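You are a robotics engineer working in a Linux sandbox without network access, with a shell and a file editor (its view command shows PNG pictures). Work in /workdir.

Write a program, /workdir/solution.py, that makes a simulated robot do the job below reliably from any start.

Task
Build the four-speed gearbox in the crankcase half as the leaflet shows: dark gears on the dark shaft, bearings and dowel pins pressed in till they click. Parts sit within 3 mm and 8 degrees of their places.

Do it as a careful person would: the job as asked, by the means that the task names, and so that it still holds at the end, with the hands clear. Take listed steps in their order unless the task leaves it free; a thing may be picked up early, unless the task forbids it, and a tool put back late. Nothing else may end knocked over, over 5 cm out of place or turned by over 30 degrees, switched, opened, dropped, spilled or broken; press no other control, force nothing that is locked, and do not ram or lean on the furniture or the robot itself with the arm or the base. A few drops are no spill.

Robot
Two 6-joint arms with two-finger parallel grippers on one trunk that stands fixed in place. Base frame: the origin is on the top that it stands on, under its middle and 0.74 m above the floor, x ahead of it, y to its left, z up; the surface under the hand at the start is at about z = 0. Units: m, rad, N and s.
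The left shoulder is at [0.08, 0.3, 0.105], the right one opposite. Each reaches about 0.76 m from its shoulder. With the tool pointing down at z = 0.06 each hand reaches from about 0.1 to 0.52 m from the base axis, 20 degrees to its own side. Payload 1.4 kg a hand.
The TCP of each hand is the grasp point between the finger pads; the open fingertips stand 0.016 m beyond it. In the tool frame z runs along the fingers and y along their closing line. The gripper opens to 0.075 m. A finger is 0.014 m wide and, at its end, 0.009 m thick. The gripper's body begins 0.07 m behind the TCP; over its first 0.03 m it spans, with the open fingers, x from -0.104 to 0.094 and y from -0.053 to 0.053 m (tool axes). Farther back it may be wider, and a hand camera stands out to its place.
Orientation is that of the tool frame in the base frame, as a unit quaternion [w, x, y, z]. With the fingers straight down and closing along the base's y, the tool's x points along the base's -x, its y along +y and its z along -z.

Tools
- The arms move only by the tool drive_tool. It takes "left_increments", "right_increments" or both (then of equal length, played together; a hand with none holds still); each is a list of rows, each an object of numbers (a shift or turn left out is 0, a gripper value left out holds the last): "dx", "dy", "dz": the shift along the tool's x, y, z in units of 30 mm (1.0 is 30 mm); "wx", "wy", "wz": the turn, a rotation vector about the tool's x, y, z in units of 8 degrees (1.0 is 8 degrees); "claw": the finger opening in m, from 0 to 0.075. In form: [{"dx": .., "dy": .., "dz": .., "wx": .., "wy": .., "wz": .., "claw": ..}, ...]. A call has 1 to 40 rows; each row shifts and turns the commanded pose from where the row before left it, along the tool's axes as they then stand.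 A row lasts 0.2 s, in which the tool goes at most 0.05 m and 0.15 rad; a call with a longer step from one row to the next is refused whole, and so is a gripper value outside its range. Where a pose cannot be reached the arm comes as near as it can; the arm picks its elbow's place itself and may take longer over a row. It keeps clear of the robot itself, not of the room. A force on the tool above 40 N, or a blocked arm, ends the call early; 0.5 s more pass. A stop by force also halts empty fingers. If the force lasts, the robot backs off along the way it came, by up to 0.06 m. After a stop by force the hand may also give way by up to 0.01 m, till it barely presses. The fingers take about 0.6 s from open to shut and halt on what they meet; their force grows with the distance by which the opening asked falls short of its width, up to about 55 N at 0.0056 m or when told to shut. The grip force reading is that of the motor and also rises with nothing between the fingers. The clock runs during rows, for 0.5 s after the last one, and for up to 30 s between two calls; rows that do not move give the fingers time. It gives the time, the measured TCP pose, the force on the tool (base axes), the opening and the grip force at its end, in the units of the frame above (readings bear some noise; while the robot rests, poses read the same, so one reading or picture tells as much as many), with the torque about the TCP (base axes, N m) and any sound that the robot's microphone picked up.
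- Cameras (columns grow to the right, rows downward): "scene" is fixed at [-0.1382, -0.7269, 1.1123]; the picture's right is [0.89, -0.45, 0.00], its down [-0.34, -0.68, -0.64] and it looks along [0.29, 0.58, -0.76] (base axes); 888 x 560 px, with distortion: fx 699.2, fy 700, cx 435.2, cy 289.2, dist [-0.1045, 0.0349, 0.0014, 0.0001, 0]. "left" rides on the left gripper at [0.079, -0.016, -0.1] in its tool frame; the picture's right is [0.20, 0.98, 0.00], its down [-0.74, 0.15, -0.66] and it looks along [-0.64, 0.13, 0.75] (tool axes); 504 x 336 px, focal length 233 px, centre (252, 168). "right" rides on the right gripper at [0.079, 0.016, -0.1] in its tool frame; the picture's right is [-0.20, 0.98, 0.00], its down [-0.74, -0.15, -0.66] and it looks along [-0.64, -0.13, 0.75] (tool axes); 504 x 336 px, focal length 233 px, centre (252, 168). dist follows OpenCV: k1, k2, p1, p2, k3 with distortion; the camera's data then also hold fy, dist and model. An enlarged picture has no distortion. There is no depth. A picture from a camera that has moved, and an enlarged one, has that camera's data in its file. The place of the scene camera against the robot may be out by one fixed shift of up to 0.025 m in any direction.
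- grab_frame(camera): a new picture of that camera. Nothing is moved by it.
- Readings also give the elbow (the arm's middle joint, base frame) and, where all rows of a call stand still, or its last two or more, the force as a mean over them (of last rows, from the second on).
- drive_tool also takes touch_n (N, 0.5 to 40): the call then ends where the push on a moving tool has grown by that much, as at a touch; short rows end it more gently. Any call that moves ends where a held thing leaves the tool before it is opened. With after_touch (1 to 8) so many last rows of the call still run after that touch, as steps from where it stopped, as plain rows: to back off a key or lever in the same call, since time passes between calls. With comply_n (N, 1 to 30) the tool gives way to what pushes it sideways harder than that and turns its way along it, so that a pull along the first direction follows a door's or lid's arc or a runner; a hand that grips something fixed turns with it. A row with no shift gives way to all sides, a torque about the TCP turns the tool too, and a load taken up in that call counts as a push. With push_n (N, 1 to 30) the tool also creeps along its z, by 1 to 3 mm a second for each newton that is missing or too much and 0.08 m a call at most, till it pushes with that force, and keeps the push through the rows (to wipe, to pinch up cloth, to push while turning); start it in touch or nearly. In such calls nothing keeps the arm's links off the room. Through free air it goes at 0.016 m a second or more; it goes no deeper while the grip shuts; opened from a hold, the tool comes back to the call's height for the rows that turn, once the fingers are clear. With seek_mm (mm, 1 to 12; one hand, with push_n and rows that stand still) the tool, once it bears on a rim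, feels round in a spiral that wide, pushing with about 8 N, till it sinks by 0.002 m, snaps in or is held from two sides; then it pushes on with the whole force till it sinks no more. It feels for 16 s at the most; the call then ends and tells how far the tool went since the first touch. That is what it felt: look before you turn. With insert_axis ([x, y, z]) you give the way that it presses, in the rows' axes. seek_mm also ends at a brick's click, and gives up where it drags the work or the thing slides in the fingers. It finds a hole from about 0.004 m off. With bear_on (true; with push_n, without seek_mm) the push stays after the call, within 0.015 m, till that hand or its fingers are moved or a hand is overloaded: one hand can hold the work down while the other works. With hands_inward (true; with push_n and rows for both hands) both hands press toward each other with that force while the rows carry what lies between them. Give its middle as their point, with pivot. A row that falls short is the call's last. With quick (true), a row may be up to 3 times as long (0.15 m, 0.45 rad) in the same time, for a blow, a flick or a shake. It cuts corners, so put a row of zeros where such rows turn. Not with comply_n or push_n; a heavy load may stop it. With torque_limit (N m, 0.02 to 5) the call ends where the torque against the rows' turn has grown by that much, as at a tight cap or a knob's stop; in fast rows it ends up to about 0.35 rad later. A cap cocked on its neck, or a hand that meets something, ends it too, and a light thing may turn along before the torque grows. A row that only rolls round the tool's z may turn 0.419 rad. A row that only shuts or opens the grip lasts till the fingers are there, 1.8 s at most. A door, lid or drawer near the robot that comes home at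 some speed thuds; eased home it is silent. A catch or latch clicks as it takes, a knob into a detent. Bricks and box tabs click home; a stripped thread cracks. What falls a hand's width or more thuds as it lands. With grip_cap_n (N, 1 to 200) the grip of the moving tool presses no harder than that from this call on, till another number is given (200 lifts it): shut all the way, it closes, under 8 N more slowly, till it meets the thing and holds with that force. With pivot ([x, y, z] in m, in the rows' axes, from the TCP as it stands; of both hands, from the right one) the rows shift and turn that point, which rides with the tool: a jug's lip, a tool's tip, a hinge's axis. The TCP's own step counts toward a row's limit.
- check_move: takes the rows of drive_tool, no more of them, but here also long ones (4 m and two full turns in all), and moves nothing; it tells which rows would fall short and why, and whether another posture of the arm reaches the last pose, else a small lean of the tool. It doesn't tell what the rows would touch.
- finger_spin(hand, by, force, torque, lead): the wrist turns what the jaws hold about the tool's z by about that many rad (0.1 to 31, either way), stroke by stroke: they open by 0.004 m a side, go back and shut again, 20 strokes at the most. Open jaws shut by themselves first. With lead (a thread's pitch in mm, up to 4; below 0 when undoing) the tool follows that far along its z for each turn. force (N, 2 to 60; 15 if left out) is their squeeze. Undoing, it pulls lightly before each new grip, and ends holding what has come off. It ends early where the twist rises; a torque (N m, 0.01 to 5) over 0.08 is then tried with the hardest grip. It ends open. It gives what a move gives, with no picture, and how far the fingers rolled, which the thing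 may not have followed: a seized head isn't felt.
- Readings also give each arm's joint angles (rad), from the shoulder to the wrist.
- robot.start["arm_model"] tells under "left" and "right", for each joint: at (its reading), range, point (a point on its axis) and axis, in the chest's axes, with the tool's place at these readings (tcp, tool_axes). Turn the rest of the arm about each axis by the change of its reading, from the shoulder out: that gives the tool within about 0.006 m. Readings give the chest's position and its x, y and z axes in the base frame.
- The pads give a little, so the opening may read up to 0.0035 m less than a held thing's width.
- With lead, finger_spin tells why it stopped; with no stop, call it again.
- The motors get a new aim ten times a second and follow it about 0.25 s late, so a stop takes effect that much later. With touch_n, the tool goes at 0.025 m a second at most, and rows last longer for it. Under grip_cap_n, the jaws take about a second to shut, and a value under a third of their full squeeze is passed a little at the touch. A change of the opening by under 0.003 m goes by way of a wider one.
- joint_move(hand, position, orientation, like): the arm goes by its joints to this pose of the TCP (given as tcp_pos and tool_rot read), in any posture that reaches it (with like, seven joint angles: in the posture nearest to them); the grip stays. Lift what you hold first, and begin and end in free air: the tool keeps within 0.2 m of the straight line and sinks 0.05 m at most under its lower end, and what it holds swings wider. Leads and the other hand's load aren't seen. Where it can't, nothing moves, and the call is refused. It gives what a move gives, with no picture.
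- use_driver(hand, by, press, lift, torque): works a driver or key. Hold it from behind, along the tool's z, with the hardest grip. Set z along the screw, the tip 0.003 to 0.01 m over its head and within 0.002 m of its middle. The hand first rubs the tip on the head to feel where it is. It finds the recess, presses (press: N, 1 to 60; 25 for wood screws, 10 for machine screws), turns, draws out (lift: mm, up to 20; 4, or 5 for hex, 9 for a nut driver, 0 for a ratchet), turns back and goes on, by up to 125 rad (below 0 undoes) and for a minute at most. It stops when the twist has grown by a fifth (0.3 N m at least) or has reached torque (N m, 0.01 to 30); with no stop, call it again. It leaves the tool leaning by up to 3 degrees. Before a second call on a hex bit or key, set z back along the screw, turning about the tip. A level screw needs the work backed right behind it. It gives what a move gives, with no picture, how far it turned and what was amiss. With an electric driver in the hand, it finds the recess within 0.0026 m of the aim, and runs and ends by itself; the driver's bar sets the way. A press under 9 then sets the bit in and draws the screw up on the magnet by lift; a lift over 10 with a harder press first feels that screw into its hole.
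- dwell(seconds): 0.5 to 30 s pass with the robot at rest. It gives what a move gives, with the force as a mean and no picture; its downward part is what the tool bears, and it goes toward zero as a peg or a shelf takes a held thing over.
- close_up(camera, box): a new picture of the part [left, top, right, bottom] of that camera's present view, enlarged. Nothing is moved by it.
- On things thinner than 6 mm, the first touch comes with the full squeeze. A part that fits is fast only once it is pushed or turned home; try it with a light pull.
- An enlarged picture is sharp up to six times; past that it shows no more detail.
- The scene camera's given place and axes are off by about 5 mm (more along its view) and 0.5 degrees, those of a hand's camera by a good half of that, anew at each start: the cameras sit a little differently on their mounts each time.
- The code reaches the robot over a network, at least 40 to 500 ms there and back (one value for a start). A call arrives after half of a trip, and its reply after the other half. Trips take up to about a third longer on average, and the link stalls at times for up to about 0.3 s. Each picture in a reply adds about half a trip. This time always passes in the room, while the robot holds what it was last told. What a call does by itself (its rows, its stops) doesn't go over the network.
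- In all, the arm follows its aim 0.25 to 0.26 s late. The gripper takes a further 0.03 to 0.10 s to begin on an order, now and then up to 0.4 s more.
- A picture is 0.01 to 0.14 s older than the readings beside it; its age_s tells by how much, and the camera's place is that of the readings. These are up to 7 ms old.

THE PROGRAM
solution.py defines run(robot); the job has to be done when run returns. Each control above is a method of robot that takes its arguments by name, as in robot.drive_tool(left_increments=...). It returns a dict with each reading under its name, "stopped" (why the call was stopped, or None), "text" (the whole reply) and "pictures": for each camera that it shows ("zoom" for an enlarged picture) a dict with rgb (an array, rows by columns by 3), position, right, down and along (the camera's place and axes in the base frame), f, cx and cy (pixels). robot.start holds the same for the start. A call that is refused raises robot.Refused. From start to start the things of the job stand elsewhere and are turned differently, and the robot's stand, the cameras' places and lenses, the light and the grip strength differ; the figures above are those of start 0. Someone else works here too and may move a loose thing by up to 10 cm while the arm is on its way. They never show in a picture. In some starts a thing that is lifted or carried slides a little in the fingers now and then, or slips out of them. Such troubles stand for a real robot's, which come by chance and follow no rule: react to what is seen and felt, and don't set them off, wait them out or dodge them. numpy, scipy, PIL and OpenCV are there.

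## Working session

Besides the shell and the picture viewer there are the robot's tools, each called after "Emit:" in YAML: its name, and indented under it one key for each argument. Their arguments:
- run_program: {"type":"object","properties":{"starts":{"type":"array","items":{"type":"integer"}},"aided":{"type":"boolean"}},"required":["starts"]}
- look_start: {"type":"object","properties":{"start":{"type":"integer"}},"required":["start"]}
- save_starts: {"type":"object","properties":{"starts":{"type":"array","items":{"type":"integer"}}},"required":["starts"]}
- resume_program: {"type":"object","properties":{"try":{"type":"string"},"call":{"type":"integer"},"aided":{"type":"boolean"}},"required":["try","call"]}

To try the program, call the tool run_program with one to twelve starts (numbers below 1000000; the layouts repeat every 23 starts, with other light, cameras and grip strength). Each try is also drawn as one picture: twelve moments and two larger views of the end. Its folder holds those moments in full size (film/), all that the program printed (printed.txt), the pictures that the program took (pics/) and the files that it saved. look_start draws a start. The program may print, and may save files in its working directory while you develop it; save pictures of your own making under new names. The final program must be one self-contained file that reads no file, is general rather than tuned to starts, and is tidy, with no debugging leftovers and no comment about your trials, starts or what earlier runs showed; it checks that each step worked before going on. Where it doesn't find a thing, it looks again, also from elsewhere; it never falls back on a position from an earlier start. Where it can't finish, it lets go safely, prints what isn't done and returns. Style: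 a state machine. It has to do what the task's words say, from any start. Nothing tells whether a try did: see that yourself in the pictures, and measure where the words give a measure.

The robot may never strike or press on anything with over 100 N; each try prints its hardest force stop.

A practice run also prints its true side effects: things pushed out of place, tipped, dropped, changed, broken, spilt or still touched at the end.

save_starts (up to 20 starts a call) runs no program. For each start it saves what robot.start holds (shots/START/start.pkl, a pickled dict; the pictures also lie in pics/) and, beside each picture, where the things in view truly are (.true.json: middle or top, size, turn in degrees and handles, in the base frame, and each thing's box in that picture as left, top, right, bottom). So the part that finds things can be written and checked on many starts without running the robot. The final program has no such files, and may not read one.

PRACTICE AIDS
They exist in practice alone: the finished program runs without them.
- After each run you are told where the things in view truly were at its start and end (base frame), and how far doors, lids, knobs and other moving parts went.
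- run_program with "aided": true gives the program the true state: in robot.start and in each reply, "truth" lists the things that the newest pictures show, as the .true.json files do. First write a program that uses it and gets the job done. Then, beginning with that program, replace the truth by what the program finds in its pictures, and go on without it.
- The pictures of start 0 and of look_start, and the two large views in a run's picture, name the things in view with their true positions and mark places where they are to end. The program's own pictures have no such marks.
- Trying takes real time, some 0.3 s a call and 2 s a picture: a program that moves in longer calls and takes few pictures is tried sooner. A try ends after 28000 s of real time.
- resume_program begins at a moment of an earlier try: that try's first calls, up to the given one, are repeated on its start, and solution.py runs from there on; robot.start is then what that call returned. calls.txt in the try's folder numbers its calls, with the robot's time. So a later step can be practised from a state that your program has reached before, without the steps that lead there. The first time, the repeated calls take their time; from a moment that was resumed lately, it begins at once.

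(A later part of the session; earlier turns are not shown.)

```bash
cd /workdir && cat src/j_job.py
```

```text
# ---------------------------------------------------------------- the job

class State(Enum):
    SURVEY = auto()
    SEARCH = auto()
    CHOOSE = auto()
    APPROACH = auto()
    GRASP = auto()
    CARRY = auto()
    ALIGN = auto()
    ENTER = auto()
    INSERT = auto()
    RELEASE = auto()
    PRESS = auto()
    CHECK = auto()
    SET_DOWN = auto()
    INSPECT = auto()
    STRAIGHTEN = auto()
    RECOVER = auto()
    RETIRE = auto()
    DONE = auto()


class Job:
    """The state machine: each state is a method that returns the next state."""
    SWINGS = [-1.7, -0.6, 0.4]
    TAPS = [radius * MM * np.array([np.cos(2.4 * tap), np.sin(2.4 * tap), 0])
            for tap, radius in enumerate([0, 0, 1.2, 1.4, 1.6, 1.8, 2.0, 2.3, 2.6, 2.9, 3.2, 3.5])]
    PATIENCE = 14

    def __init__(self, robot):
        self.robot, self.bench = robot, Bench()
        self.hands = self.bench.arms = [Hand(robot, name, self.bench) for name in ("left", "right")]
        self.lookout = Lookout(robot, self.bench)
        self.steps, self.placed, self.refuted, self.faults = leaflet_steps(), [], [], []
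        self.hand = self.plan = self.goal = self.clue = self.unseen = self.askew = self.broken_off = None
        self.tries = self.taps = self.setbacks = self.presses = 0
        self.short, self.sure = 0.0, False

    def run(self):
        state = State.SURVEY
        while state is not State.DONE:
            try:
                state = getattr(self, state.name.lower())()
            except (Interrupted, self.robot.Refused):
                self.tries += 1
                self.broken_off = self.broken_off if state is State.RECOVER else state
                state = State.RECOVER if self.tries < 2 * self.PATIENCE else State.DONE
        for fault in [f"{step.kind} ({step.hole}) is not in place" for step in self.steps] + self.faults:
            print(f"Not done: {fault}.")

    @property
    def step(self):
        return self.steps[0]

    # ---- the two arms

    def park(self, inward=-0.6):
        """Folds both arms up high, swung inward by an angle."""
        joints = np.array([inward, -0.3, 1.1, 1.5, np.pi / 2, 0])
        for hand in sorted(self.hands, key=lambda hand: hand is not self.hand):
            if np.abs(hand.joints - joints).max() > 0.1:
                self.hand = hand
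                hand.travel(joints)
        self.hand = None

    def use(self, hand):
        """Makes this the working hand; on its first use it takes its bearings from the case."""
        if hand is not self.hand:
            if self.hand is not None:
                self.park()
            self.hand = hand
        if hand.calibration.learnt_at is None:
            hand.overlook(apply(self.bench.case, CASE.middle))
            hand.find_fingers()
            hand.sight_case(0.05)
            hand.sight_case()

    # ---- finding things

    def wanted(self):
        return [step.kind for step in self.steps]

    def missing(self):
        found = [part.name for part in self.bench.loose]
        return [name for name in KINDS if found.count(name) < self.wanted().count(name)]

    def doubted(self, find):
        """Whether closer looks have twice refuted such a find."""
        return sum(find.name == part.name and np.linalg.norm(find.place - part.place) < 0.01 for part in self.refuted) > 1

    def take_stock(self, finds):
        """Adds finds to the loose parts, keeping as many of each kind as are still wanted."""
        bench, finds = self.bench, [find for find in finds if not self.doubted(find)]
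        if all(name in self.missing() for name in IN_HOLDER):
            pair = paired([find for find in finds if find.in_holder])
            finds = [find for find in finds if not find.in_holder] + pair
            if pair:
                along = about(2, heading(pair[1].place - pair[0].place))
                bench.holder = pose(pair[0].place) @ along @ pose([0.082, -0.012, 0])
        finds = [find for find in finds if not any(
            part.in_holder and np.linalg.norm(find.place - part.place) < 0.02 for part in bench.loose)]
        parts = distinct(bench.loose + finds)
        bench.loose = [part for name in KINDS
                       for part in [part for part in parts if part.name == name][:self.wanted().count(name)]]

    def hand_tiles(self, middle, turn=0.0):
        """The view from the nearer hand over a place, with that place."""
        self.use(min(self.hands, key=lambda hand: np.linalg.norm(middle - hand.foot[:3, 3]) - 0.12 * (hand is self.hand)))
        self.hand.overlook(middle, turn)
        view = self.hand.look(box(pose(middle), 0.12, 0.05))
        view.blockers += self.bench.fixed_blockers()
        yield view, middle

    def rounds(self):
        """Ever wider rounds of views: where a part was lost, from the scene camera, and from the hands."""
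        if self.clue is not None:
            for turn in (0, 0.9, -0.9):
                yield self.hand_tiles(self.clue, turn)
        for inward in self.SWINGS[:2]:
            self.park(inward)
            yield self.lookout.tiles()
        middles = [np.array([x, self.bench.case[1, 3] + y, 0]) for x in (0.17, 0.35, 0.53)
                   for y in (-0.36, -0.18, 0, 0.18, 0.36)]
        while middles:
            gains = [np.sum(np.linalg.norm(self.unseen - middle, axis=1) < 0.11) for middle in middles]
            yield self.hand_tiles(middles.pop(int(np.argmax(gains))))

    def survey(self):
        """Finds the case and the card, with the arms swung out of the scene camera's way."""
        for inward in self.SWINGS:
            self.park(inward)
            if self.lookout.find_case() and (self.lookout.find_card() or inward == self.SWINGS[-1]):
                return State.SEARCH
        return State.RETIRE if self.bench.card is None else State.SEARCH

    def search(self):
        """Looks for the parts that are still wanted and not yet known."""
        case = self.bench.case[:3, 3]
        places = grid((0.1, case[1] - 0.45), (0.62, case[1] + 0.42))[::5, ::5].reshape(-1, 3)
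        self.unseen = places[self.bench.room(places) > 0.01]
        for views in self.rounds():
            finds = []
            for view, middle in views:
                region, missing = grid(middle - 0.18, middle + 0.18), self.missing()
                finds += detect(view, region, missing, set(self.wanted()), fallen=self.clue is not None)
                self.unseen = self.unseen[~(view.sees(self.unseen) & view.sees(self.unseen + 0.02 * UP))]
            self.take_stock(finds)
            if not self.missing():
                break
        self.clue = None
        return State.CHOOSE if self.candidates() else State.RETIRE

    def candidates(self):
        return [part for part in self.bench.loose if part.name == self.step.kind]

    # ---- fetching a part

    def choose(self):
        """Picks the part, the hand and the hold for the next step."""
        if not self.steps:
            return State.INSPECT
        self.tries += 1
        if self.tries > self.PATIENCE:
            return State.RETIRE
        if not self.candidates():
            return State.SEARCH
        self.plan = plan_step(self.bench, self.step, self.candidates(), self.hand)
        if self.plan.cost > HOPELESS:
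            return State.CHOOSE if self.unbar() else State.RETIRE
        self.use(self.plan.hand)
        return State.APPROACH

    def unbar(self):
        """Forgets which tool poses have failed; tells whether there were any."""
        barred = any(hand.barred for hand in self.hands)
        for hand in self.hands:
            hand.barred = []
        return barred

    def approach(self):
        """Goes above the part and makes sure that it is there and of the right kind."""
        hand, part = self.hand, self.plan.part
        hand.anchor()
        hand.travel(hand.joints_for(raised(self.plan.pick, pick_rise(part))), pick_opening(part.kind))
        before = Part(part.name, part.frame, part.evidence)
        view = hand.sight_loose(part, first=True)
        others = [] if view is None else [examine(view, rival) for rival in rivals(part, set(self.wanted()))]
        others = [other for other in others if other.evidence > 1.1 * part.evidence]
        if view is None or others:
            self.bench.loose = [other for other in self.bench.loose
                                if other is not part and not (part.in_holder and other.in_holder)]
            self.refuted.append(before)
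            self.take_stock(others)
            self.clue = before.place
            return State.SEARCH if self.missing() else State.CHOOSE
        if np.linalg.norm(part.place - before.place) > 0.015:
            return State.CHOOSE
        if not hand.reaches(self.plan.pick):
            raise Interrupted("the robot would be in its own way")
        return State.GRASP

    def grasp(self):
        """Brings the fingers round the part, grips it and lifts it."""
        hand, plan, part = self.hand, self.plan, self.plan.part
        tips, rise = TIP * UP, pick_rise(part) - 0.014
        hand.line(raised(plan.pick, rise))
        hand.centre(tips, apply(raised(plan.pick, rise), tips), 0, (1.5 * MM, 4 * MM))
        hand.line(raised(plan.pick, 4 * MM), stride=0.007)
        if hand.sight_loose(part, first=False) is None:
            raise Unseen("the part between the fingers")
        hand.centre(tips, apply(plan.pick, tips), 0, (1 * MM, 0.8 * MM))
        hand.grip(0)
        if not -4.5 * MM < hand.opening - part.kind.width < (4.5 if part.shape.teeth else 1.5) * MM:
            raise Interrupted("the grip is not the part's width")
        self.bench.loose.remove(part)
        self.goal, self.taps, self.setbacks = None, 0, 0
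        hand.take(part)
        hand.rise(LOOK_RISE)
        hand.sight_held()
        return State.CARRY if plan.stop is None else State.SET_DOWN

    def set_down(self):
        """Puts the held part on a free place on the bench, to be gripped anew."""
        hand, part = self.hand, self.hand.part
        options = []
        for stop in [self.plan.stop or part, *stops_for(self.bench, part)]:
            rating = rate_loose(hand, stop, hand.hold[None], part, 0.1)
            costs = rating.cost[0] + 30 * (rating.short[0] > drop_allowed(stop)) + 5 * (stop is not self.plan.stop)
            options += zip(costs, rating.frames, rating.short[0])
        _, self.goal, short = min(options, key=lambda option: option[0])
        hand.travel(hand.joints_for(self.tool_at(short + LOOK_RISE)))
        with suppress(Unseen):
            hand.sight_held()
        hand.line(self.tool_at(short + 4 * MM), stride=6 * MM)
        hand.line(self.tool_at(short - 3 * MM), stride=2 * MM, free=False)
        part.frame = Part(part.name, self.goal).resting(hand.part_with().frame)
        self.bench.loose.append(part)
        hand.let_go(pick_rise(part))
        return State.CHOOSE

    # ---- building it in

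    def tool_at(self, height, centre=None):
        """The tool frame that has the held part this high above its goal, and over another centre if one is given."""
        frame = raised(self.goal, height)
        if centre is not None:
            frame[:2, 3] = centre[:2]
        return frame @ inverse(self.hand.hold)

    def height(self):
        """How far the held part's foot is above its goal."""
        return (self.hand.tool @ self.hand.carried - self.goal)[2, 3]

    def shaft(self, hole):
        return next(part for part in self.bench.built if part.name == hole + " shaft")

    def mouth(self):
        """The middle of the hole's rim or of the shaft's end."""
        if self.step.threaded:
            shaft = self.shaft(self.step.hole)
            return apply(shaft.frame, shaft.shape.height * UP)
        return apply(self.goal, self.step.depth * UP)

    def lookout_frame(self):
        """Where the hand stops above the mouth: aside, so as to see a shaft's end or to keep off tall neighbours."""
        hand, frame = self.hand, self.tool_at(self.step.depth + LOOK_RISE)
        if self.step.threaded:
            away = unit((self.mouth() - (frame @ hand.mount)[:3, 3]) * [1, 1, 0])
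            shifts = np.outer([1, 0.5, 0], away * (hand.part.shape.radius - 8 * MM))
        else:
            shifts = np.vstack([np.zeros(3), circle(0.01, 0, np.inf)[0]])
        frames = np.array([pose(shift) @ frame for shift in shifts])
        clear = np.minimum(clearance(self.bench, frames, hand.balls()), 8 * MM if self.step.threaded else 0.02)
        return frames[np.argmax(clear + np.minimum(joint_room(hand.joints_for(frames)), 0.02))]

    def carry(self):
        """Takes the part above its place, and measures the case, the hold and the shaft anew."""
        hand, step, hold = self.hand, self.step, self.hand.hold
        rating = rate_step(hand, step, hold[None])
        turning = 0 if self.goal is None else np.linalg.norm(rating.frames - self.goal, axis=(1, 2))
        spin = np.argmin(rating.cost[0] + 2 * turning)
        if rating.cost[0, spin] > HOPELESS:
            return State.SET_DOWN
        self.goal, self.short = rating.frames[spin], rating.short[0, spin]
        hand.travel(hand.joints_for(self.lookout_frame()))
        if not hand.sight_case():
            raise Unseen("the case")
        view = hand.sight_held(box(pose(self.mouth()), 0.012, -0.02))
        if np.linalg.norm(twist_between(hold, hand.hold) * np.repeat([1, 0.04], 3)) > 3 * MM and self.tries < self.PATIENCE:
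            self.tries += 1
            return State.CARRY
        if step.threaded:
            measure_lean(view, self.shaft(step.hole))
        if np.linalg.norm((apply(hand.tool, hand.hold[:3, 3]) - self.mouth())[:2]) > 5 * MM:
            hand.line(self.tool_at(step.depth + LOOK_RISE - 5 * MM, self.mouth()))
        hand.line(self.tool_at(step.depth + HOVER, self.mouth()), stride=6 * MM)
        return State.ALIGN

    def align(self):
        """Brings the held part over the mouth; after a miss it aims a little to one side."""
        hand, target = self.hand, self.mouth() + self.TAPS[self.taps]
        hand.centre(hand.hold[:3, 3], target, HOVER, (1.5 * MM, 2.5 * MM))
        for look in range(3):
            if not hand.sight_case():
                raise Unseen("the case")
            if look == 0 and self.taps:
                hand.sight_held()
            before = hand.tool
            hand.centre(hand.hold[:3, 3], target, HOVER, (0.6 * MM, 2.5 * MM))
            if np.linalg.norm(twist_between(before, hand.tool)[:3]) < 2 * MM:
                break
        return State.ENTER

    def enter(self):
        """Lowers the part gently and feels whether it goes in."""
        hand, step, foot, mouth = self.hand, self.step, self.hand.hold[:3, 3], self.mouth()
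        entered = step.depth - np.clip(0.6 * (step.depth - self.short + MARGIN), 1.7 * MM, 2.5 * MM)
        hand.clicked = False
        hand.lower(foot, mouth[2] - 7 * MM)
        if self.height() > entered and hand.force[2] < 4:
            hand.lower(foot, mouth[2] - 9 * MM)
        if self.height() < entered:
            return State.INSERT
        hand.lower(foot, mouth[2] + HOVER)
        self.taps += 1
        if self.taps == len(self.TAPS):
            raise Interrupted("the part does not enter")
        if self.taps % 3 and not step.threaded:
            return State.ALIGN
        hand.rise(LOOK_RISE - HOVER)
        return State.CARRY

    def insert(self):
        """Takes the part down as far as the hand can follow it."""
        hand, step = self.hand, self.step
        if step.threaded:
            hand.line(self.tool_at(step.depth - 0.016, self.mouth()), stride=4 * MM, free=False)
        if not step.pressed:
            hand.line(self.tool_at(self.short - 2 * MM * (self.short < MM)), stride=5 * MM, free=False)
        elif self.short < 2 * MM:
            hand.press()
        return State.RELEASE

    def count_as_built(self, part, sure):
        """Notes a part as in its place; sure tells that it was felt to go in and, if it is a pressed one, heard."""
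        part.frame = pose(self.goal[:3, 3], upright(part.frame)[:3, :3])
        self.bench.built.append(part)
        self.sure, self.presses = sure, 0

    def release(self):
        hand, step, below = self.hand, self.step, max(self.step.depth - self.height(), 0)
        self.count_as_built(hand.part_with(), hand.clicked or not step.pressed)
        hand.let_go(below + pick_rise(self.bench.built[-1]) - 8 * MM)
        return State.CHECK if self.sure else State.PRESS

    def fingers_on(self, part, seat, holds, opening, rise, penalties):
        """Takes the hand that is best for it above a part in the case; gives the tool frame for that part's seat."""
        sights = apply(self.bench.case, CASE.rim[0][::20])
        ratings = [rate(hand, seat, holds, opening, rise, sights, part, 3 * MM) for hand in self.hands]
        costs = np.array([rating.cost + penalties + 3 * (hand is not self.hand) for hand, rating in zip(self.hands, ratings)])
        which, hold, spin = np.unravel_index(np.argmin(costs), costs.shape)
        if not np.isfinite(costs.min()):
            raise Interrupted("there is no room for the hand")
        hand, frame = self.hands[which], ratings[which].frames[spin] @ inverse(holds[hold])
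        self.use(hand)
        hand.travel(hand.joints_for(raised(frame, rise)), opening)
        if not hand.sight_case():
            hand.barred.append(frame)
            raise Unseen("the case")
        return frame

    def press(self):
        """Presses the part home with the fingertips."""
        step, part, tips = self.step, self.bench.built[-1], TIP * UP
        self.presses += 1
        opening = 0.021 if step.threaded else 0.0 if part.kind.tall else 0.012
        frame = self.fingers_on(part, self.bench.case @ step.spot, pressing_holds(part.kind), opening, step.depth + 0.012,
                                (TILTS[:, None] / (12 * DEG)) ** 2)
        hand = self.hand
        hand.line(raised(frame, step.depth))
        hand.centre(tips, apply(frame, tips), step.depth, (1 * MM, 2.5 * MM))
        hand.clicked = False
        try:
            if step.threaded:
                hand.line(frame, stride=5 * MM, free=False)
            else:
                hand.lower(tips, apply(frame, tips)[2])
            hand.press()
        finally:
            self.sure = self.sure or hand.clicked
        hand.rise(step.depth + 5 * MM)
        hand.rise(0.02, pick_opening(part.kind))
        return State.CHECK

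    def check(self):
        """Looks whether the part is home, if need be from other sides too."""
        hand, step, part = self.hand, self.step, self.bench.built[-1]
        clicked, seen = step.pressed and self.sure, None
        for turn in (None, 0.6, -0.6):
            if turn is not None:
                hand.overlook(part.place, turn)
            seen = hand.sight_built(part, step.depth) if hand.sight_case() else None
            if seen is not None or clicked:
                break
        if seen is None and not self.sure:
            self.clue = self.bench.built.pop().place
            return State.SEARCH
        high = seen is not None and (seen - part.frame)[2, 3] > 3 * MM
        if not clicked and (high or step.pressed):
            if self.presses < 3:
                return State.PRESS
            if high:
                return State.RETIRE
            self.faults.append(f"{step.kind} ({step.hole}) sits in place but was not heard to click")
        self.placed.append((self.steps.pop(0), part))
        self.tries, self.presses = 0, 0
        self.unbar()
        return State.CHOOSE

    # ---- finishing

    def inspect(self):
        """Looks whether the two stacks, the kick shaft and the drum stand straight."""
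        self.use(self.hand or self.hands[0])
        hand, offsets = self.hand, []
        hand.overlook(apply(self.bench.case, CASE.middle), 0.5 * (-1) ** (self.presses + self.tries))
        if not hand.sight_case():
            raise Unseen("the case")
        for step, part in self.placed:
            if part.name in ("bronze bush", "kick shaft", "shift drum"):
                seen, seat = hand.sight_built(part, 0), self.bench.case @ step.spot
                if seen is not None:
                    offsets.append(((apply(seen, part.shape.middle) - seat[:3, 3]) * [1, 1, 0], part, seat))
        self.askew = max(offsets, key=lambda entry: np.linalg.norm(entry[0]), default=None)
        if self.askew is None or np.linalg.norm(self.askew[0]) < (1.6 if self.presses < 3 else 2.6) * MM:
            return State.RETIRE
        if self.presses < 6:
            return State.STRAIGHTEN
        self.faults.append(f"{self.askew[1].name} stands askew")
        return State.RETIRE

    def straighten(self):
        """Grips a leaning part across its lean, brings it upright and lets go."""
        (offset, part, seat), tips = self.askew, TIP * UP
        self.presses += 1
        across = np.cos(heading(seat[:2, 0]) + SPINS - heading(offset)) ** 2
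        frame = self.fingers_on(part, seat, holds_of(part), pick_opening(part.kind), pick_rise(part),
                                6 * across + ((TILTS[:, None] - 8 * DEG) / (18 * DEG)) ** 2)
        hand = self.hand
        hand.line(raised(frame, pick_rise(part) - 0.014))
        hand.centre(tips, apply(frame, tips), pick_rise(part) - 0.014, (1.5 * MM, 4 * MM))
        hand.line(raised(frame, 2 * MM), stride=0.007)
        hand.sight_case()
        hand.centre(tips, apply(frame, tips), 2 * MM, (0.6 * MM, 1.5 * MM))
        hand.grip(0)
        hand.centre(tips, apply(frame, tips), 2 * MM, (0.6 * MM, 5 * MM), tries=2)
        hand.grip(pick_opening(part.kind))
        hand.rise(pick_rise(part))
        return State.INSPECT

    def recover(self):
        """Frees the hand after a move was broken off, and goes on from what it still holds."""
        hand, state = self.hand, self.broken_off
        if hand is None:
            return State.SURVEY if self.bench.card is None else State.CHOOSE
        with suppress(Interrupted):
            hand.send([{}])
        if hand.part is not None and not hand.holding:
            part = hand.part_with()
            if state in (State.ALIGN, State.ENTER, State.INSERT):
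                self.count_as_built(part, False)
            else:
                self.clue = part.place
        elif state in (State.APPROACH, State.GRASP) and hand.part is None:
            hand.barred.append(self.plan.pick)
        elif hand.holding and self.goal is not None:
            hand.barred.append(self.tool_at(0))
        if not hand.holding:
            hand.grip(hand.opening + 2 * RELEASE_PLAY if hand.opening > 4 * MM else 0.024)
        with suppress(Interrupted):
            hand.rise(0.03)
        hand.anchor()
        self.taps = 0
        if hand.holding:
            self.setbacks += 1
            return State.CARRY if self.plan.stop is None and self.setbacks < 3 else State.SET_DOWN
        if state is State.RETIRE or self.tries > self.PATIENCE:
            return State.RETIRE
        if self.bench.card is None:
            return State.SURVEY
        return State.CHECK if len(self.bench.built) > len(self.placed) else State.CHOOSE

    def retire(self):
        self.park()
        return State.DONE


def run(robot):
    Job(robot).run()
```

```bash
cd /workdir && cat src/e_arm.py src/i_hand.py
```

```text
# ---------------------------------------------------------------- the robot

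DOWN = about(1, np.pi)
JOINT_LOW = np.array([-2.583, -1.535, 0.035, -1.535, 0.035, -2.059])
JOINT_HIGH = np.array([3.019, 2.059, 3.054, 1.535, 3.106, 2.059])
UPPER_ARM, FOREARM, WRIST, TOOL = 0.264, np.array([0.245, 0, 0.06]), 0.074, np.array([0.044, 0, 0.1662])
WIDEST = 0.075
TIP_BACK, TIP_FRONT, TIP = -6.5 * MM, 5.3 * MM, 16.7 * MM


def shoulder(side):
    return np.array([0.06, 0.3 * side, 0.105])


def links(side, joints):
    """The frames of the upper arm, the forearm, the wrist and the tool."""
    q = np.moveaxis(joints, -1, 0)
    upper = pose(shoulder(side)) @ about(2, -side * q[0]) @ pose([0.02, 0, 0]) @ about(1, q[1])
    fore = upper @ pose(UPPER_ARM * UP) @ about(1, q[2] - np.pi / 2)
    wrist = fore @ pose(FOREARM) @ about(1, q[3] - np.pi / 2) @ pose(-WRIST * UP)
    return upper, fore, wrist, wrist @ about(0, side * (q[4] - np.pi / 2)) @ about(2, side * q[5]) @ DOWN @ pose(TOOL)


def solve(side, frames):
    """The joint angles for these tool frames; not a number where they are out of reach."""
    x, y, z = np.moveaxis(apply(frames, -TOOL) - shoulder(side), -1, 0)
    yaw = np.arctan2(y, x)
    hand = about(2, -yaw) @ frames @ DOWN
    pitch = np.arctan2(hand[..., 0, 2], hand[..., 2, 2])
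    out, up, reach = np.hypot(x, y) - 0.02 + WRIST * np.sin(pitch), z + WRIST * np.cos(pitch), np.linalg.norm(FOREARM)
    cosine = (out ** 2 + up ** 2 - UPPER_ARM ** 2 - reach ** 2) / (2 * UPPER_ARM * reach)
    bend = np.arccos(np.where(np.abs(cosine) <= 1, cosine, np.nan))
    lift = np.arctan2(out, up) - np.arctan2(reach * np.sin(bend), UPPER_ARM + reach * cosine)
    elbow = bend + np.arctan2(FOREARM[2], FOREARM[0])
    return np.stack([-side * yaw, lift, elbow, pitch + np.pi - lift - elbow,
                     np.pi / 2 - side * np.arcsin(np.clip(hand[..., 1, 2], -1, 1)),
                     side * np.arctan2(hand[..., 1, 0], hand[..., 1, 1])], -1)


def joint_room(joints):
    """How far a posture is from the nearest joint limit or from the stretched elbow."""
    room = np.minimum(joints - JOINT_LOW, JOINT_HIGH - joints).min(-1)
    return np.nan_to_num(np.minimum(room, 0.5 * (joints[..., 2] - 0.45)), nan=-1.0)


class Fingers:
    """The two fingers as the hand camera sees them, in the tool frame."""
    SECTIONS = [(15.3, -5.5, 3.3), (-12, -31, 8), (-45, -75, 22), (-61, -95, 25)]
    middle = np.zeros(3)
    grain, teeth = 0.5 * MM, 0

    def __init__(self, opening):
        self.half = opening / 2 / MM
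        self.pieces = [Convex([(x, side * (self.half + y), z) for z, back, thick in pair
                               for x in (back, 5) for y in (0, thick)])
                       for side in (-1, 1) for pair in zip(self.SECTIONS, self.SECTIONS[1:])]

    def edges(self, eye):
        curves = []
        for side in (-1, 1):
            lines = [[(4.7, 3.3, 13.8), (4.7, 8.0, -12), (4.7, 22.1, -45.2)], [(5, 1, 15.3), (5, 2.4, 15.3)]]
            if side * eye[1] < (self.half - 2) * MM:
                lines += [[(3.5, 0, 14.5), (-4.5, 0, 14.5)], [(-9.9, 0, 11.8), (-42, 1.4, -25.2)]]
            if abs(eye[1] - side * self.half * MM) > 2 * MM:
                lines.append([(4.7, 0, 13.8), (4.7, 2.3, -35.2)])
            curves += [polyline((np.array(line) + [0, self.half, 0]) * [MM, side * MM, MM], 1.2 * MM) for line in lines]
        return joined(curves)

    def hides(self, points, eye, margin):
        return np.any([piece.hides(points, eye, margin) for piece in self.pieces], 0)


class Calibration:
    """Learns from things seen with the hand camera how far the arm truly is from its readings.

    Its values are the joints' offsets and gains, the wrist's sag, the stand's pose and a local rest at the tool."""
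    REST = np.array([0, 0.4, 1.3, 1.4, np.pi / 2, 0])
    LOCAL = np.r_[[1.0 * MM] * 3, [0.3 * DEG] * 3]
    SPREAD = np.r_[np.array([0.6, 0.5, 0.5, 2.5, 1.8, 2.5] + [0.5] * 6 + [1.0]) * DEG,
                   np.array([18, 18, 4]) * MM, np.array([0.4, 0.7, 0.4]) * DEG, LOCAL]

    def __init__(self, side):
        self.side, self.values, self.covariance = side, np.zeros(len(self.SPREAD)), np.diag(self.SPREAD ** 2)
        self.learnt_at = None

    def offsets(self, joints, values):
        offsets = values[:6] + values[6:12] * np.sin(joints - self.REST)
        offsets[..., 3] += values[12] * np.sin(joints[..., 1:4].sum(-1))
        return offsets

    def stand(self, values):
        return nudged(pose(shoulder(self.side)), values[13:19]) @ pose(-shoulder(self.side))

    def tool(self, joints, values=None):
        values = self.values if values is None else values
        return nudged(self.stand(values) @ links(self.side, joints + self.offsets(joints, values))[-1], values[19:])

    def joints(self, frames):
        local = nudged(np.eye(4), self.values[19:])
        true = solve(self.side, inverse(self.stand(self.values)) @ frames @ inverse(local))
        return true - self.offsets(true - self.offsets(true, self.values), self.values)

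    def learn(self, joints, seen, expected, noise):
        """A Kalman update: the thing with this pose in the tool frame stands at expected."""
        def miss(values):
            return twist_between(expected, self.tool(joints, values) @ seen)
        if self.learnt_at is not None:
            kept = np.r_[np.ones(19), np.full(6, 0.95 * np.exp(-np.linalg.norm(joints - self.learnt_at) / 0.25))]
            self.values = self.values * kept
            self.covariance = self.covariance * np.outer(kept, kept) + np.diag((1 - kept ** 2) * self.SPREAD ** 2)
        values = self.values
        for _ in range(2):
            slope = np.stack([(miss(values + 1e-6 * step) - miss(values)) / 1e-6 for step in np.eye(len(values))], 1)
            surprise = miss(values) + slope @ (self.values - values)
            total = slope @ self.covariance @ slope.T + noise
            excess = max(0.0, surprise @ np.linalg.solve(total, surprise) / 12 - 1)
            covariance = self.covariance + np.diag(np.r_[np.zeros(19), excess * self.LOCAL ** 2])
            gain = covariance @ slope.T @ np.linalg.inv(slope @ covariance @ slope.T + noise)
            values = self.values - gain @ surprise
        self.values, self.covariance, self.learnt_at = values, covariance - gain @ slope @ covariance, joints


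class Interrupted(Exception):
    """A move ended early."""


def row(twist):
    return dict(zip(("dx", "dy", "dz", "wx", "wy", "wz"), map(float, twist / np.repeat([0.03, 8 * DEG], 3))))


class Arm:
    """One arm with its gripper and camera. Frames are in the bench frame, as calibrated so far.

    A joint moves only once its aim leads it by more than a dead band, whose middle and width are learnt on the way."""
    STIFFNESS = np.array([80, 80, 80, 40, 15, 15.0])
    LEVERS = np.array([0.4, 0.35, 0.35, 0.24, 0.17, 0.05])
    PROBES = 1e-6 * np.vstack([np.zeros(6), np.eye(6)])
    SHOULDER, FINE = 1, [1, 3, 4]

    def __init__(self, robot, name):
        self.robot, self.name, self.side = robot, name, 1 if name == "left" else -1
        self.calibration = Calibration(self.side)
        self.clicked, self.load = False, 0.0
        self.note(robot.start)
        self.commanded = self.reading
        self.sag, self.band = np.array([0, -4, -3, 0, 0, 0]) * 1e-3, np.array([5, 19, 15, 14, 11, 10]) * 1e-3
        self.lens = View(robot.start["pictures"][name])
        self.stated_mount = inverse(self.commanded) @ self.lens.pose
        self.mount = self.stated_mount

    def note(self, reply):
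        w, x, y, z = reply[self.name + "_tool_rot"]
        self.joints = solve(self.side, pose(reply[self.name + "_tcp_pos"], Rotation.from_quat([x, y, z, w]).as_matrix()))
        self.posture = list(map(float, reply[self.name + "_joint angles"]))
        self.opening = reply[self.name + "_gripper_width"]
        self.force = np.array(reply.get(self.name + "_mean force") or reply[self.name + "_wrist_force"])
        self.clicked = self.clicked or "snap" in str(reply.get("heard")) or "click" in str(reply.get("heard"))

    @property
    def reading(self):
        return links(self.side, self.joints)[-1]

    @property
    def tool(self):
        return self.calibration.tool(self.joints)

    @property
    def aim(self):
        return solve(self.side, self.commanded)

    @property
    def foot(self):
        return self.calibration.stand(self.calibration.values) @ pose(shoulder(self.side))

    def joints_for(self, frames):
        return self.calibration.joints(frames)

    def slopes(self, point):
        """How a point of the tool moves with each joint."""
        places = apply(self.calibration.tool(self.joints + self.PROBES), point)
        return (places[1:] - places[0]) / 1e-6

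    def balanced(self, joints):
        """The aim that holds a posture against sag and load, in the middle of the dead bands."""
        heights = links(self.side, joints + self.PROBES)[-1][:, 2, 3]
        return joints + self.sag + self.load * (heights[1:] - heights[0]) / 1e-6 / self.STIFFNESS

    def anchor(self):
        """Makes the present pose the commanded one, which the robot changes untold where it stops or falls short."""
        reading = self.reading
        x, y, z, w = Rotation.from_matrix(reading[:3, :3]).as_quat().tolist()
        with suppress(self.robot.Refused):
            self.note(self.robot.joint_move(hand=self.name, position=reading[:3, 3].tolist(), orientation=[w, x, y, z],
                                            like=self.posture))
            self.commanded = reading

    def reaches(self, frame):
        """Asks the robot whether it would go straight to a frame."""
        twist = twist_between(self.commanded, links(self.side, self.joints_for(frame))[-1])
        return "fall short" not in self.robot.check_move(**{self.name + "_increments": [row(twist)]})["text"]

    def send(self, rows):
        reply = self.robot.drive_tool(**{self.name + "_increments": rows})
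        self.note(reply)
        if reply["stopped"]:
            self.commanded = self.reading
            raise Interrupted(reply["stopped"])

    def command(self, aims, opening=None, rest=1):
        """Takes the commanded pose through these joint postures, in steps as fine as the robot takes them."""
        rows, commanded = [], self.commanded
        for end in links(self.side, np.array(aims))[-1]:
            twist = twist_between(commanded, end)
            count = int(max(np.linalg.norm(twist[:3]) / 0.049, np.linalg.norm(twist[3:]) / 0.148)) + 1
            for station in between(commanded, end, np.arange(1, count + 1) / count):
                step = twist_between(commanded, station).round(4)
                commanded = nudged(commanded, step)
                rows.append((row(step), commanded))
        rows += [({}, commanded) for _ in range(rest)]
        if opening is not None:
            rows[0][0]["claw"] = float(min(opening, WIDEST))
        for first in range(0, len(rows), 40):
            batch = rows[first:first + 40]
            try:
                self.send([increments for increments, _ in batch])
            except self.robot.Refused as refusal:
                raise Interrupted(str(refusal)) from refusal
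            self.commanded = batch[-1][1]

    def follow(self, path, opening=None, rest=1, free=True, leading=None):
        """Drives through postures, leading each joint by its dead band; free tells that nothing is touched."""
        start = last = self.joints
        if leading is None:
            leading = np.clip((self.aim - self.balanced(start)) / self.band, -1, 1)
        aims, turn = [], start
        for joints in path:
            turn = np.where((joints - last) * (last - turn) < 0, last, turn)
            leading = np.clip(leading + (joints - last) * self.LEVERS / (0.3 * MM), -1, 1)
            aims.append(self.balanced(joints) + self.band * leading)
            last = joints
        self.command(aims, opening, rest)
        if free:
            surprise = np.clip(last - self.joints, -0.008, 0.008) * (np.abs(leading) == 1)
            moved = (self.joints - turn) * leading > 0.004
            stuck = ~moved & (surprise * leading > 0.003)
            self.sag = np.clip(self.sag + 0.3 * surprise * (moved | stuck), -0.025, 0.025)
            self.band = np.clip(self.band + 0.1 * surprise * leading * moved, 0.002, 0.03)

    def line(self, goal, stride=0.01, **options):
        """Moves the tool straight to a frame."""
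        twist = twist_between(self.tool, goal)
        count = int(max(np.linalg.norm(twist[:3]), 0.2 * np.linalg.norm(twist[3:])) / stride) + 1
        path = self.joints_for(between(self.tool, goal, np.arange(1, count + 1) / count))
        if np.isnan(path).any() or joint_room(path[-1]) < -0.1:
            raise Interrupted("out of reach")
        self.follow(np.clip(path, JOINT_LOW + 0.02, JOINT_HIGH - 0.02), **options)

    def nudge(self, change, rows=1, free=True):
        """Turns some joints, while friction holds the others still."""
        self.follow(self.joints + np.outer(np.arange(1, rows + 1) / rows, change), free=free, leading=np.sign(change))

    def fine_change(self, point, target):
        """The turns of shoulder and wrist that bring a point of the tool to a target, and how far each moves it."""
        slopes, change = self.slopes(point), np.zeros(6)
        change[self.FINE] = np.linalg.solve(slopes[self.FINE].T, target - apply(self.tool, point))
        return change, np.abs(change) * np.linalg.norm(slopes, axis=1)

    def centre(self, point, target, height, tolerance, tries=7):
        """Brings a point of the tool to a height over a target, so that the shoulder alone would take it there."""
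        for _ in range(tries):
            change, ways = self.fine_change(point, target)
            lift = self.slopes(point)[self.SHOULDER, 2]
            change[self.SHOULDER] += height / lift
            ways[self.SHOULDER] = abs(change[self.SHOULDER] * lift)
            amiss = ways > np.where(np.arange(6) == self.SHOULDER, tolerance[1], tolerance[0])
            if not amiss.any():
                return True
            self.nudge(change * amiss)
        return False

    def lower(self, point, height, free=False):
        """Takes a point of the tool down or up to a height with the shoulder alone, which keeps it over its place."""
        way = height - apply(self.tool, point)[2]
        change = np.eye(6)[self.SHOULDER] * way / self.slopes(point)[self.SHOULDER, 2]
        self.nudge(change, int(abs(way) / (2.5 * MM)) + 1, free)

    def bear(self, newtons):
        """Stretches the soft joints so that the fingertips press straight down with this force."""
        change = self.slopes(TIP * UP) @ (self.force - newtons * UP) / self.STIFFNESS
        self.command(self.aim + np.outer([0.33, 0.67, 1], change))

    def ease(self):
        """Takes back what the arm presses with."""
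        for _ in range(3):
            self.command([self.balanced(self.joints)], rest=0)
            if np.linalg.norm(self.force) < 6:
                break

    def press(self):
        """Presses down ever harder till something clicks; tells whether it did."""
        for newtons in (10, 17, 23, 28, 33):
            if not self.clicked:
                self.bear(newtons)
        self.ease()
        return self.clicked

    def grip(self, opening):
        self.send([{"claw": float(min(opening, WIDEST))}])

    def look(self, points=None):
        """A picture from the hand camera, enlarged round these points if they are given."""
        self.lens.pose = self.tool @ self.mount
        view = take_picture(self.robot, self.name, self.lens, points)
        self.joints = solve(self.side, view.pose @ inverse(self.stated_mount))
        view.pose, view.blockers = self.tool @ self.mount, [(Fingers(self.opening), self.tool)]
        return view

    def find_fingers(self):
        """Measures where the camera truly sits from the outline of the fingers."""
        for view in (self.lens, self.look()):
            view.pose, view.blockers = self.mount, []
            fit = locate(view, Fingers(self.opening), np.eye(4), [4 * MM] * 3 + [0.3 * DEG] * 3, 8 * MM)
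            if fit.quality > 0.55:
                self.mount = inverse(fit.frame) @ self.mount
                return

    def learn(self, view, fit, expected, doubt):
        """Improves the calibration by a fit of a thing known to be at expected, give or take doubt along and about
        the bench's axes. The view and the fit move along."""
        before, axes = self.tool, np.kron(np.eye(2), expected[:3, :3])
        noise = np.linalg.inv(fit.information + np.diag([1e3] * 3 + [1.0] * 3)) + axes.T @ np.diag(np.square(doubt)) @ axes
        self.calibration.learn(self.joints, inverse(before) @ fit.frame, expected, noise)
        change = self.tool @ inverse(before)
        fit.frame = change @ fit.frame
        view.pose, view.blockers[0] = change @ view.pose, (Fingers(self.opening), self.tool)


def take_picture(robot, camera, whole, points):
    """The camera's picture, enlarged as far as these points allow; whole is a full view from the same place."""
    if points is not None:
        pixels = np.clip(whole.project(np.asarray(points)), 0, whole.size)
        low, high = pixels.min(0), pixels.max(0)
        share = max(((high - low) / whole.size).max(), 1 / 6)
        if share < 0.9:
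            corner = np.clip((low + high - share * whole.size) / 2, 0, (1 - share) * whole.size)
            box = [int(round(value)) for value in (*corner, *(corner + share * whole.size))]
            return View(robot.close_up(camera=camera, box=box)["pictures"]["zoom"])
    return View(robot.grab_frame(camera=camera)["pictures"][camera])
# ---------------------------------------------------------------- a hand at work

class Unseen(Interrupted):
    """A thing is not seen where it should be."""


class Hand(Arm):
    """An arm that knows the bench: it finds its way there, measures things with its camera and may hold a part."""
    CASE_SPREAD = [0.02, 0.02, 0.02, 4 * DEG, 4 * DEG, 6 * DEG]

    def __init__(self, robot, name, bench):
        self.bench, self.barred = bench, []
        self.part = self.carried = None
        super().__init__(robot, name)

    @property
    def hold(self):
        return squared(self.carried, LEFT)

    @property
    def holding(self):
        return self.part is not None and self.opening > 4 * MM

    def send(self, rows):
        super().send(rows)
        if self.part is not None and not self.holding:
            raise Interrupted("the part has slipped out")

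    def take(self, part):
        self.part, self.carried, self.load = part, inverse(self.tool) @ part.frame, part.kind.weight

    def part_with(self):
        """Counts the part as no longer held, and gives it with the pose that it had in the fingers."""
        part, part.frame = self.part, self.tool @ self.carried
        self.part, self.carried, self.load = None, None, 0.0
        return part

    def let_go(self, rise):
        """Opens the fingers a little and lifts them off what they held."""
        self.ease()
        self.grip(self.opening + 2 * RELEASE_PLAY + 2 * MM)
        self.rise(rise)

    def rise(self, way, opening=None):
        """Takes the fingertips straight up."""
        stations = [self.joints, *ascent(self, self.tool, apply(self.tool, TIP * UP)[2] + way, TIP * UP)]
        if np.isnan(stations).any():
            raise Interrupted("out of reach")
        self.follow(paced(self, np.array(stations), np.full(len(stations), 5 * MM)), opening)

    def balls(self, opening=None):
        balls = hand_balls(self.side, max(self.opening, opening or 0))
        return balls if self.part is None else np.vstack([balls, part_balls(self.part.shape, self.carried)])

    def travel(self, joints, opening=None):
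        pivot = TIP * UP if self.part is None else self.carried[:3, 3]
        self.follow(route(self, self.bench, joints, self.balls(opening), pivot), opening, rest=2)

    def overlook(self, point, turn=0.0):
        """Goes where the camera overlooks the bench round a point."""
        near_case = np.linalg.norm((point - self.bench.case[:3, 3])[:2]) < 0.25
        self.travel(vantage(self, point, 0.18 if near_case else 0.15, turn), WIDEST)

    def view(self, points, without=None):
        view = self.look(points)
        view.blockers += self.bench.blockers(without)
        if self.part is not None and without is not self.part:
            view.blockers.append((self.part.shape, self.tool @ self.carried))
        return view

    def sight_case(self, radius=0.012):
        """Corrects the calibration by a look at the case; tells whether it was seen."""
        case = self.bench.case
        view = self.view(box(case @ pose(CASE.middle), 0.08 + radius, 0))
        view.blockers = [blocker for blocker in view.blockers if blocker[0] is not CASE]
        fit = locate(view, CASE, case, self.CASE_SPREAD, radius)
        if fit.quality < 0.7:
            wider = locate(view, CASE, case, self.CASE_SPREAD, 1.5 * radius, 6,
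                           starts=variants(view, CASE, case, 4 * DEG, 0.05))
            fit = max(fit, wider, key=lambda fit: fit.quality)
        if fit.quality < 0.56 or fit.count < 100:
            return False
        self.learn(view, fit, case, [0.2 * MM] * 3 + [0.1 * DEG] * 3)
        return True

    def sight_loose(self, part, first):
        """Looks at a part on the bench and corrects its place and the calibration; gives the view if it is seen."""
        radius, spread = (0.025, [6 * MM] * 3 + [2 * DEG] * 2) if first else (7 * MM, [1.5 * MM] * 3 + [0.7 * DEG] * 2)
        view = self.view(box(part.frame, part.shape.radius + radius, part.shape.height), part)
        starts = slewed(part, np.arange(-6, 7, 2) * DEG) if first and not part.standing else None
        fit = locate(view, part.shape, part.frame, [*spread, 1], radius, starts=starts)
        if fit.quality < 0.5 or fit.count < 25:
            return None
        expected = part.resting(fit.frame)
        unmoved = first and part.standing and np.linalg.norm((expected - part.frame)[:2, 3]) < 0.015
        sway = 10 if not part.standing else 2 * DEG if part.frame[2, 3] > 0 else 0.4 * DEG
        expected[:2, 3] = part.frame[:2, 3]
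        self.learn(view, fit, expected, [3 * MM if unmoved else 1] * 2 + [0.5 * MM, sway, sway, 10])
        part.frame, part.evidence = part.resting(fit.frame), outline_evidence(part.shape, fit)
        return view

    def sight_held(self, points=()):
        """Measures how the part sits in the fingers, in which it may have slid; gives the view."""
        part = self.part
        view = self.view([*box(self.tool @ self.carried, part.shape.radius + 8 * MM, part.shape.height), *points], part)
        frame = self.tool @ self.carried
        fit = locate(view, part.shape, frame, [3 * MM] * 3 + [4 * DEG] * 2 + [1], 8 * MM)
        if fit.quality < 0.62:
            swung = self.tool @ pose(TIP * UP) @ about(1, np.arange(-24, 25, 6) * DEG) @ pose(-TIP * UP) @ self.carried
            wider = locate(view, part.shape, frame, [8 * MM] * 3 + [12 * DEG] * 2 + [1], 15 * MM, 5, starts=list(swung))
            fit = wider if wider.quality > fit.quality + 0.08 else fit
        if fit.quality < 0.48 or fit.count < 25:
            raise Unseen("the part in the fingers")
        self.carried = inverse(self.tool) @ fit.frame
        view.blockers.append((part.shape, fit.frame))
        return view

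    def sight_built(self, part, reach):
        """The pose of a part in the case, which may sit up to reach above its place; None if it is not seen."""
        view = self.view(box(part.frame, part.shape.radius + 8 * MM, part.shape.height + reach), part)
        starts = list(raised(part.frame, np.arange(0, reach + MM, 8 * MM)))
        fit = locate(view, part.shape, part.frame, [2 * MM, 2 * MM, 6 * MM + reach / 4, 3 * DEG, 3 * DEG, 1], 7 * MM,
                     starts=starts)
        if fit.quality < 0.45 or fit.count < 25:
            return None
        if part.shape.height > 0.05 and fit.frame[2, 3] < part.frame[2, 3] + 3 * MM:
            measure_lean(view, part)
            return part.frame
        return fit.frame


def measure_lean(view, part):
    """Measures how a tall part leans whose foot sits in the case."""
    blockers = view.blockers
    view.blockers = [blocker for blocker in blockers if blocker[1] is not part.frame]
    foot, top = part.frame[:3, 3], part.shape.height * UP

    def pinned(frame):
        return pose(foot, swing(frame[:3, 2], unit(apply(frame, top) - foot)) @ frame[:3, :3])
    spread = [0.3 * MM, 0.3 * MM, 0.7 * MM, 3 * DEG, 3 * DEG, 1]
    fits = [refine([view], part.shape, pinned(frame), spread, 4, part.frame)
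            for _, frame in slide(view, part.shape, part.frame, 6 * MM, 3)]
    view.blockers = blockers
    fit = max(fits, key=lambda fit: fit.quality, default=Fit(part.frame))
    if fit.quality > 0.5 and fit.count >= 25:
        part.frame = pinned(fit.frame)
```

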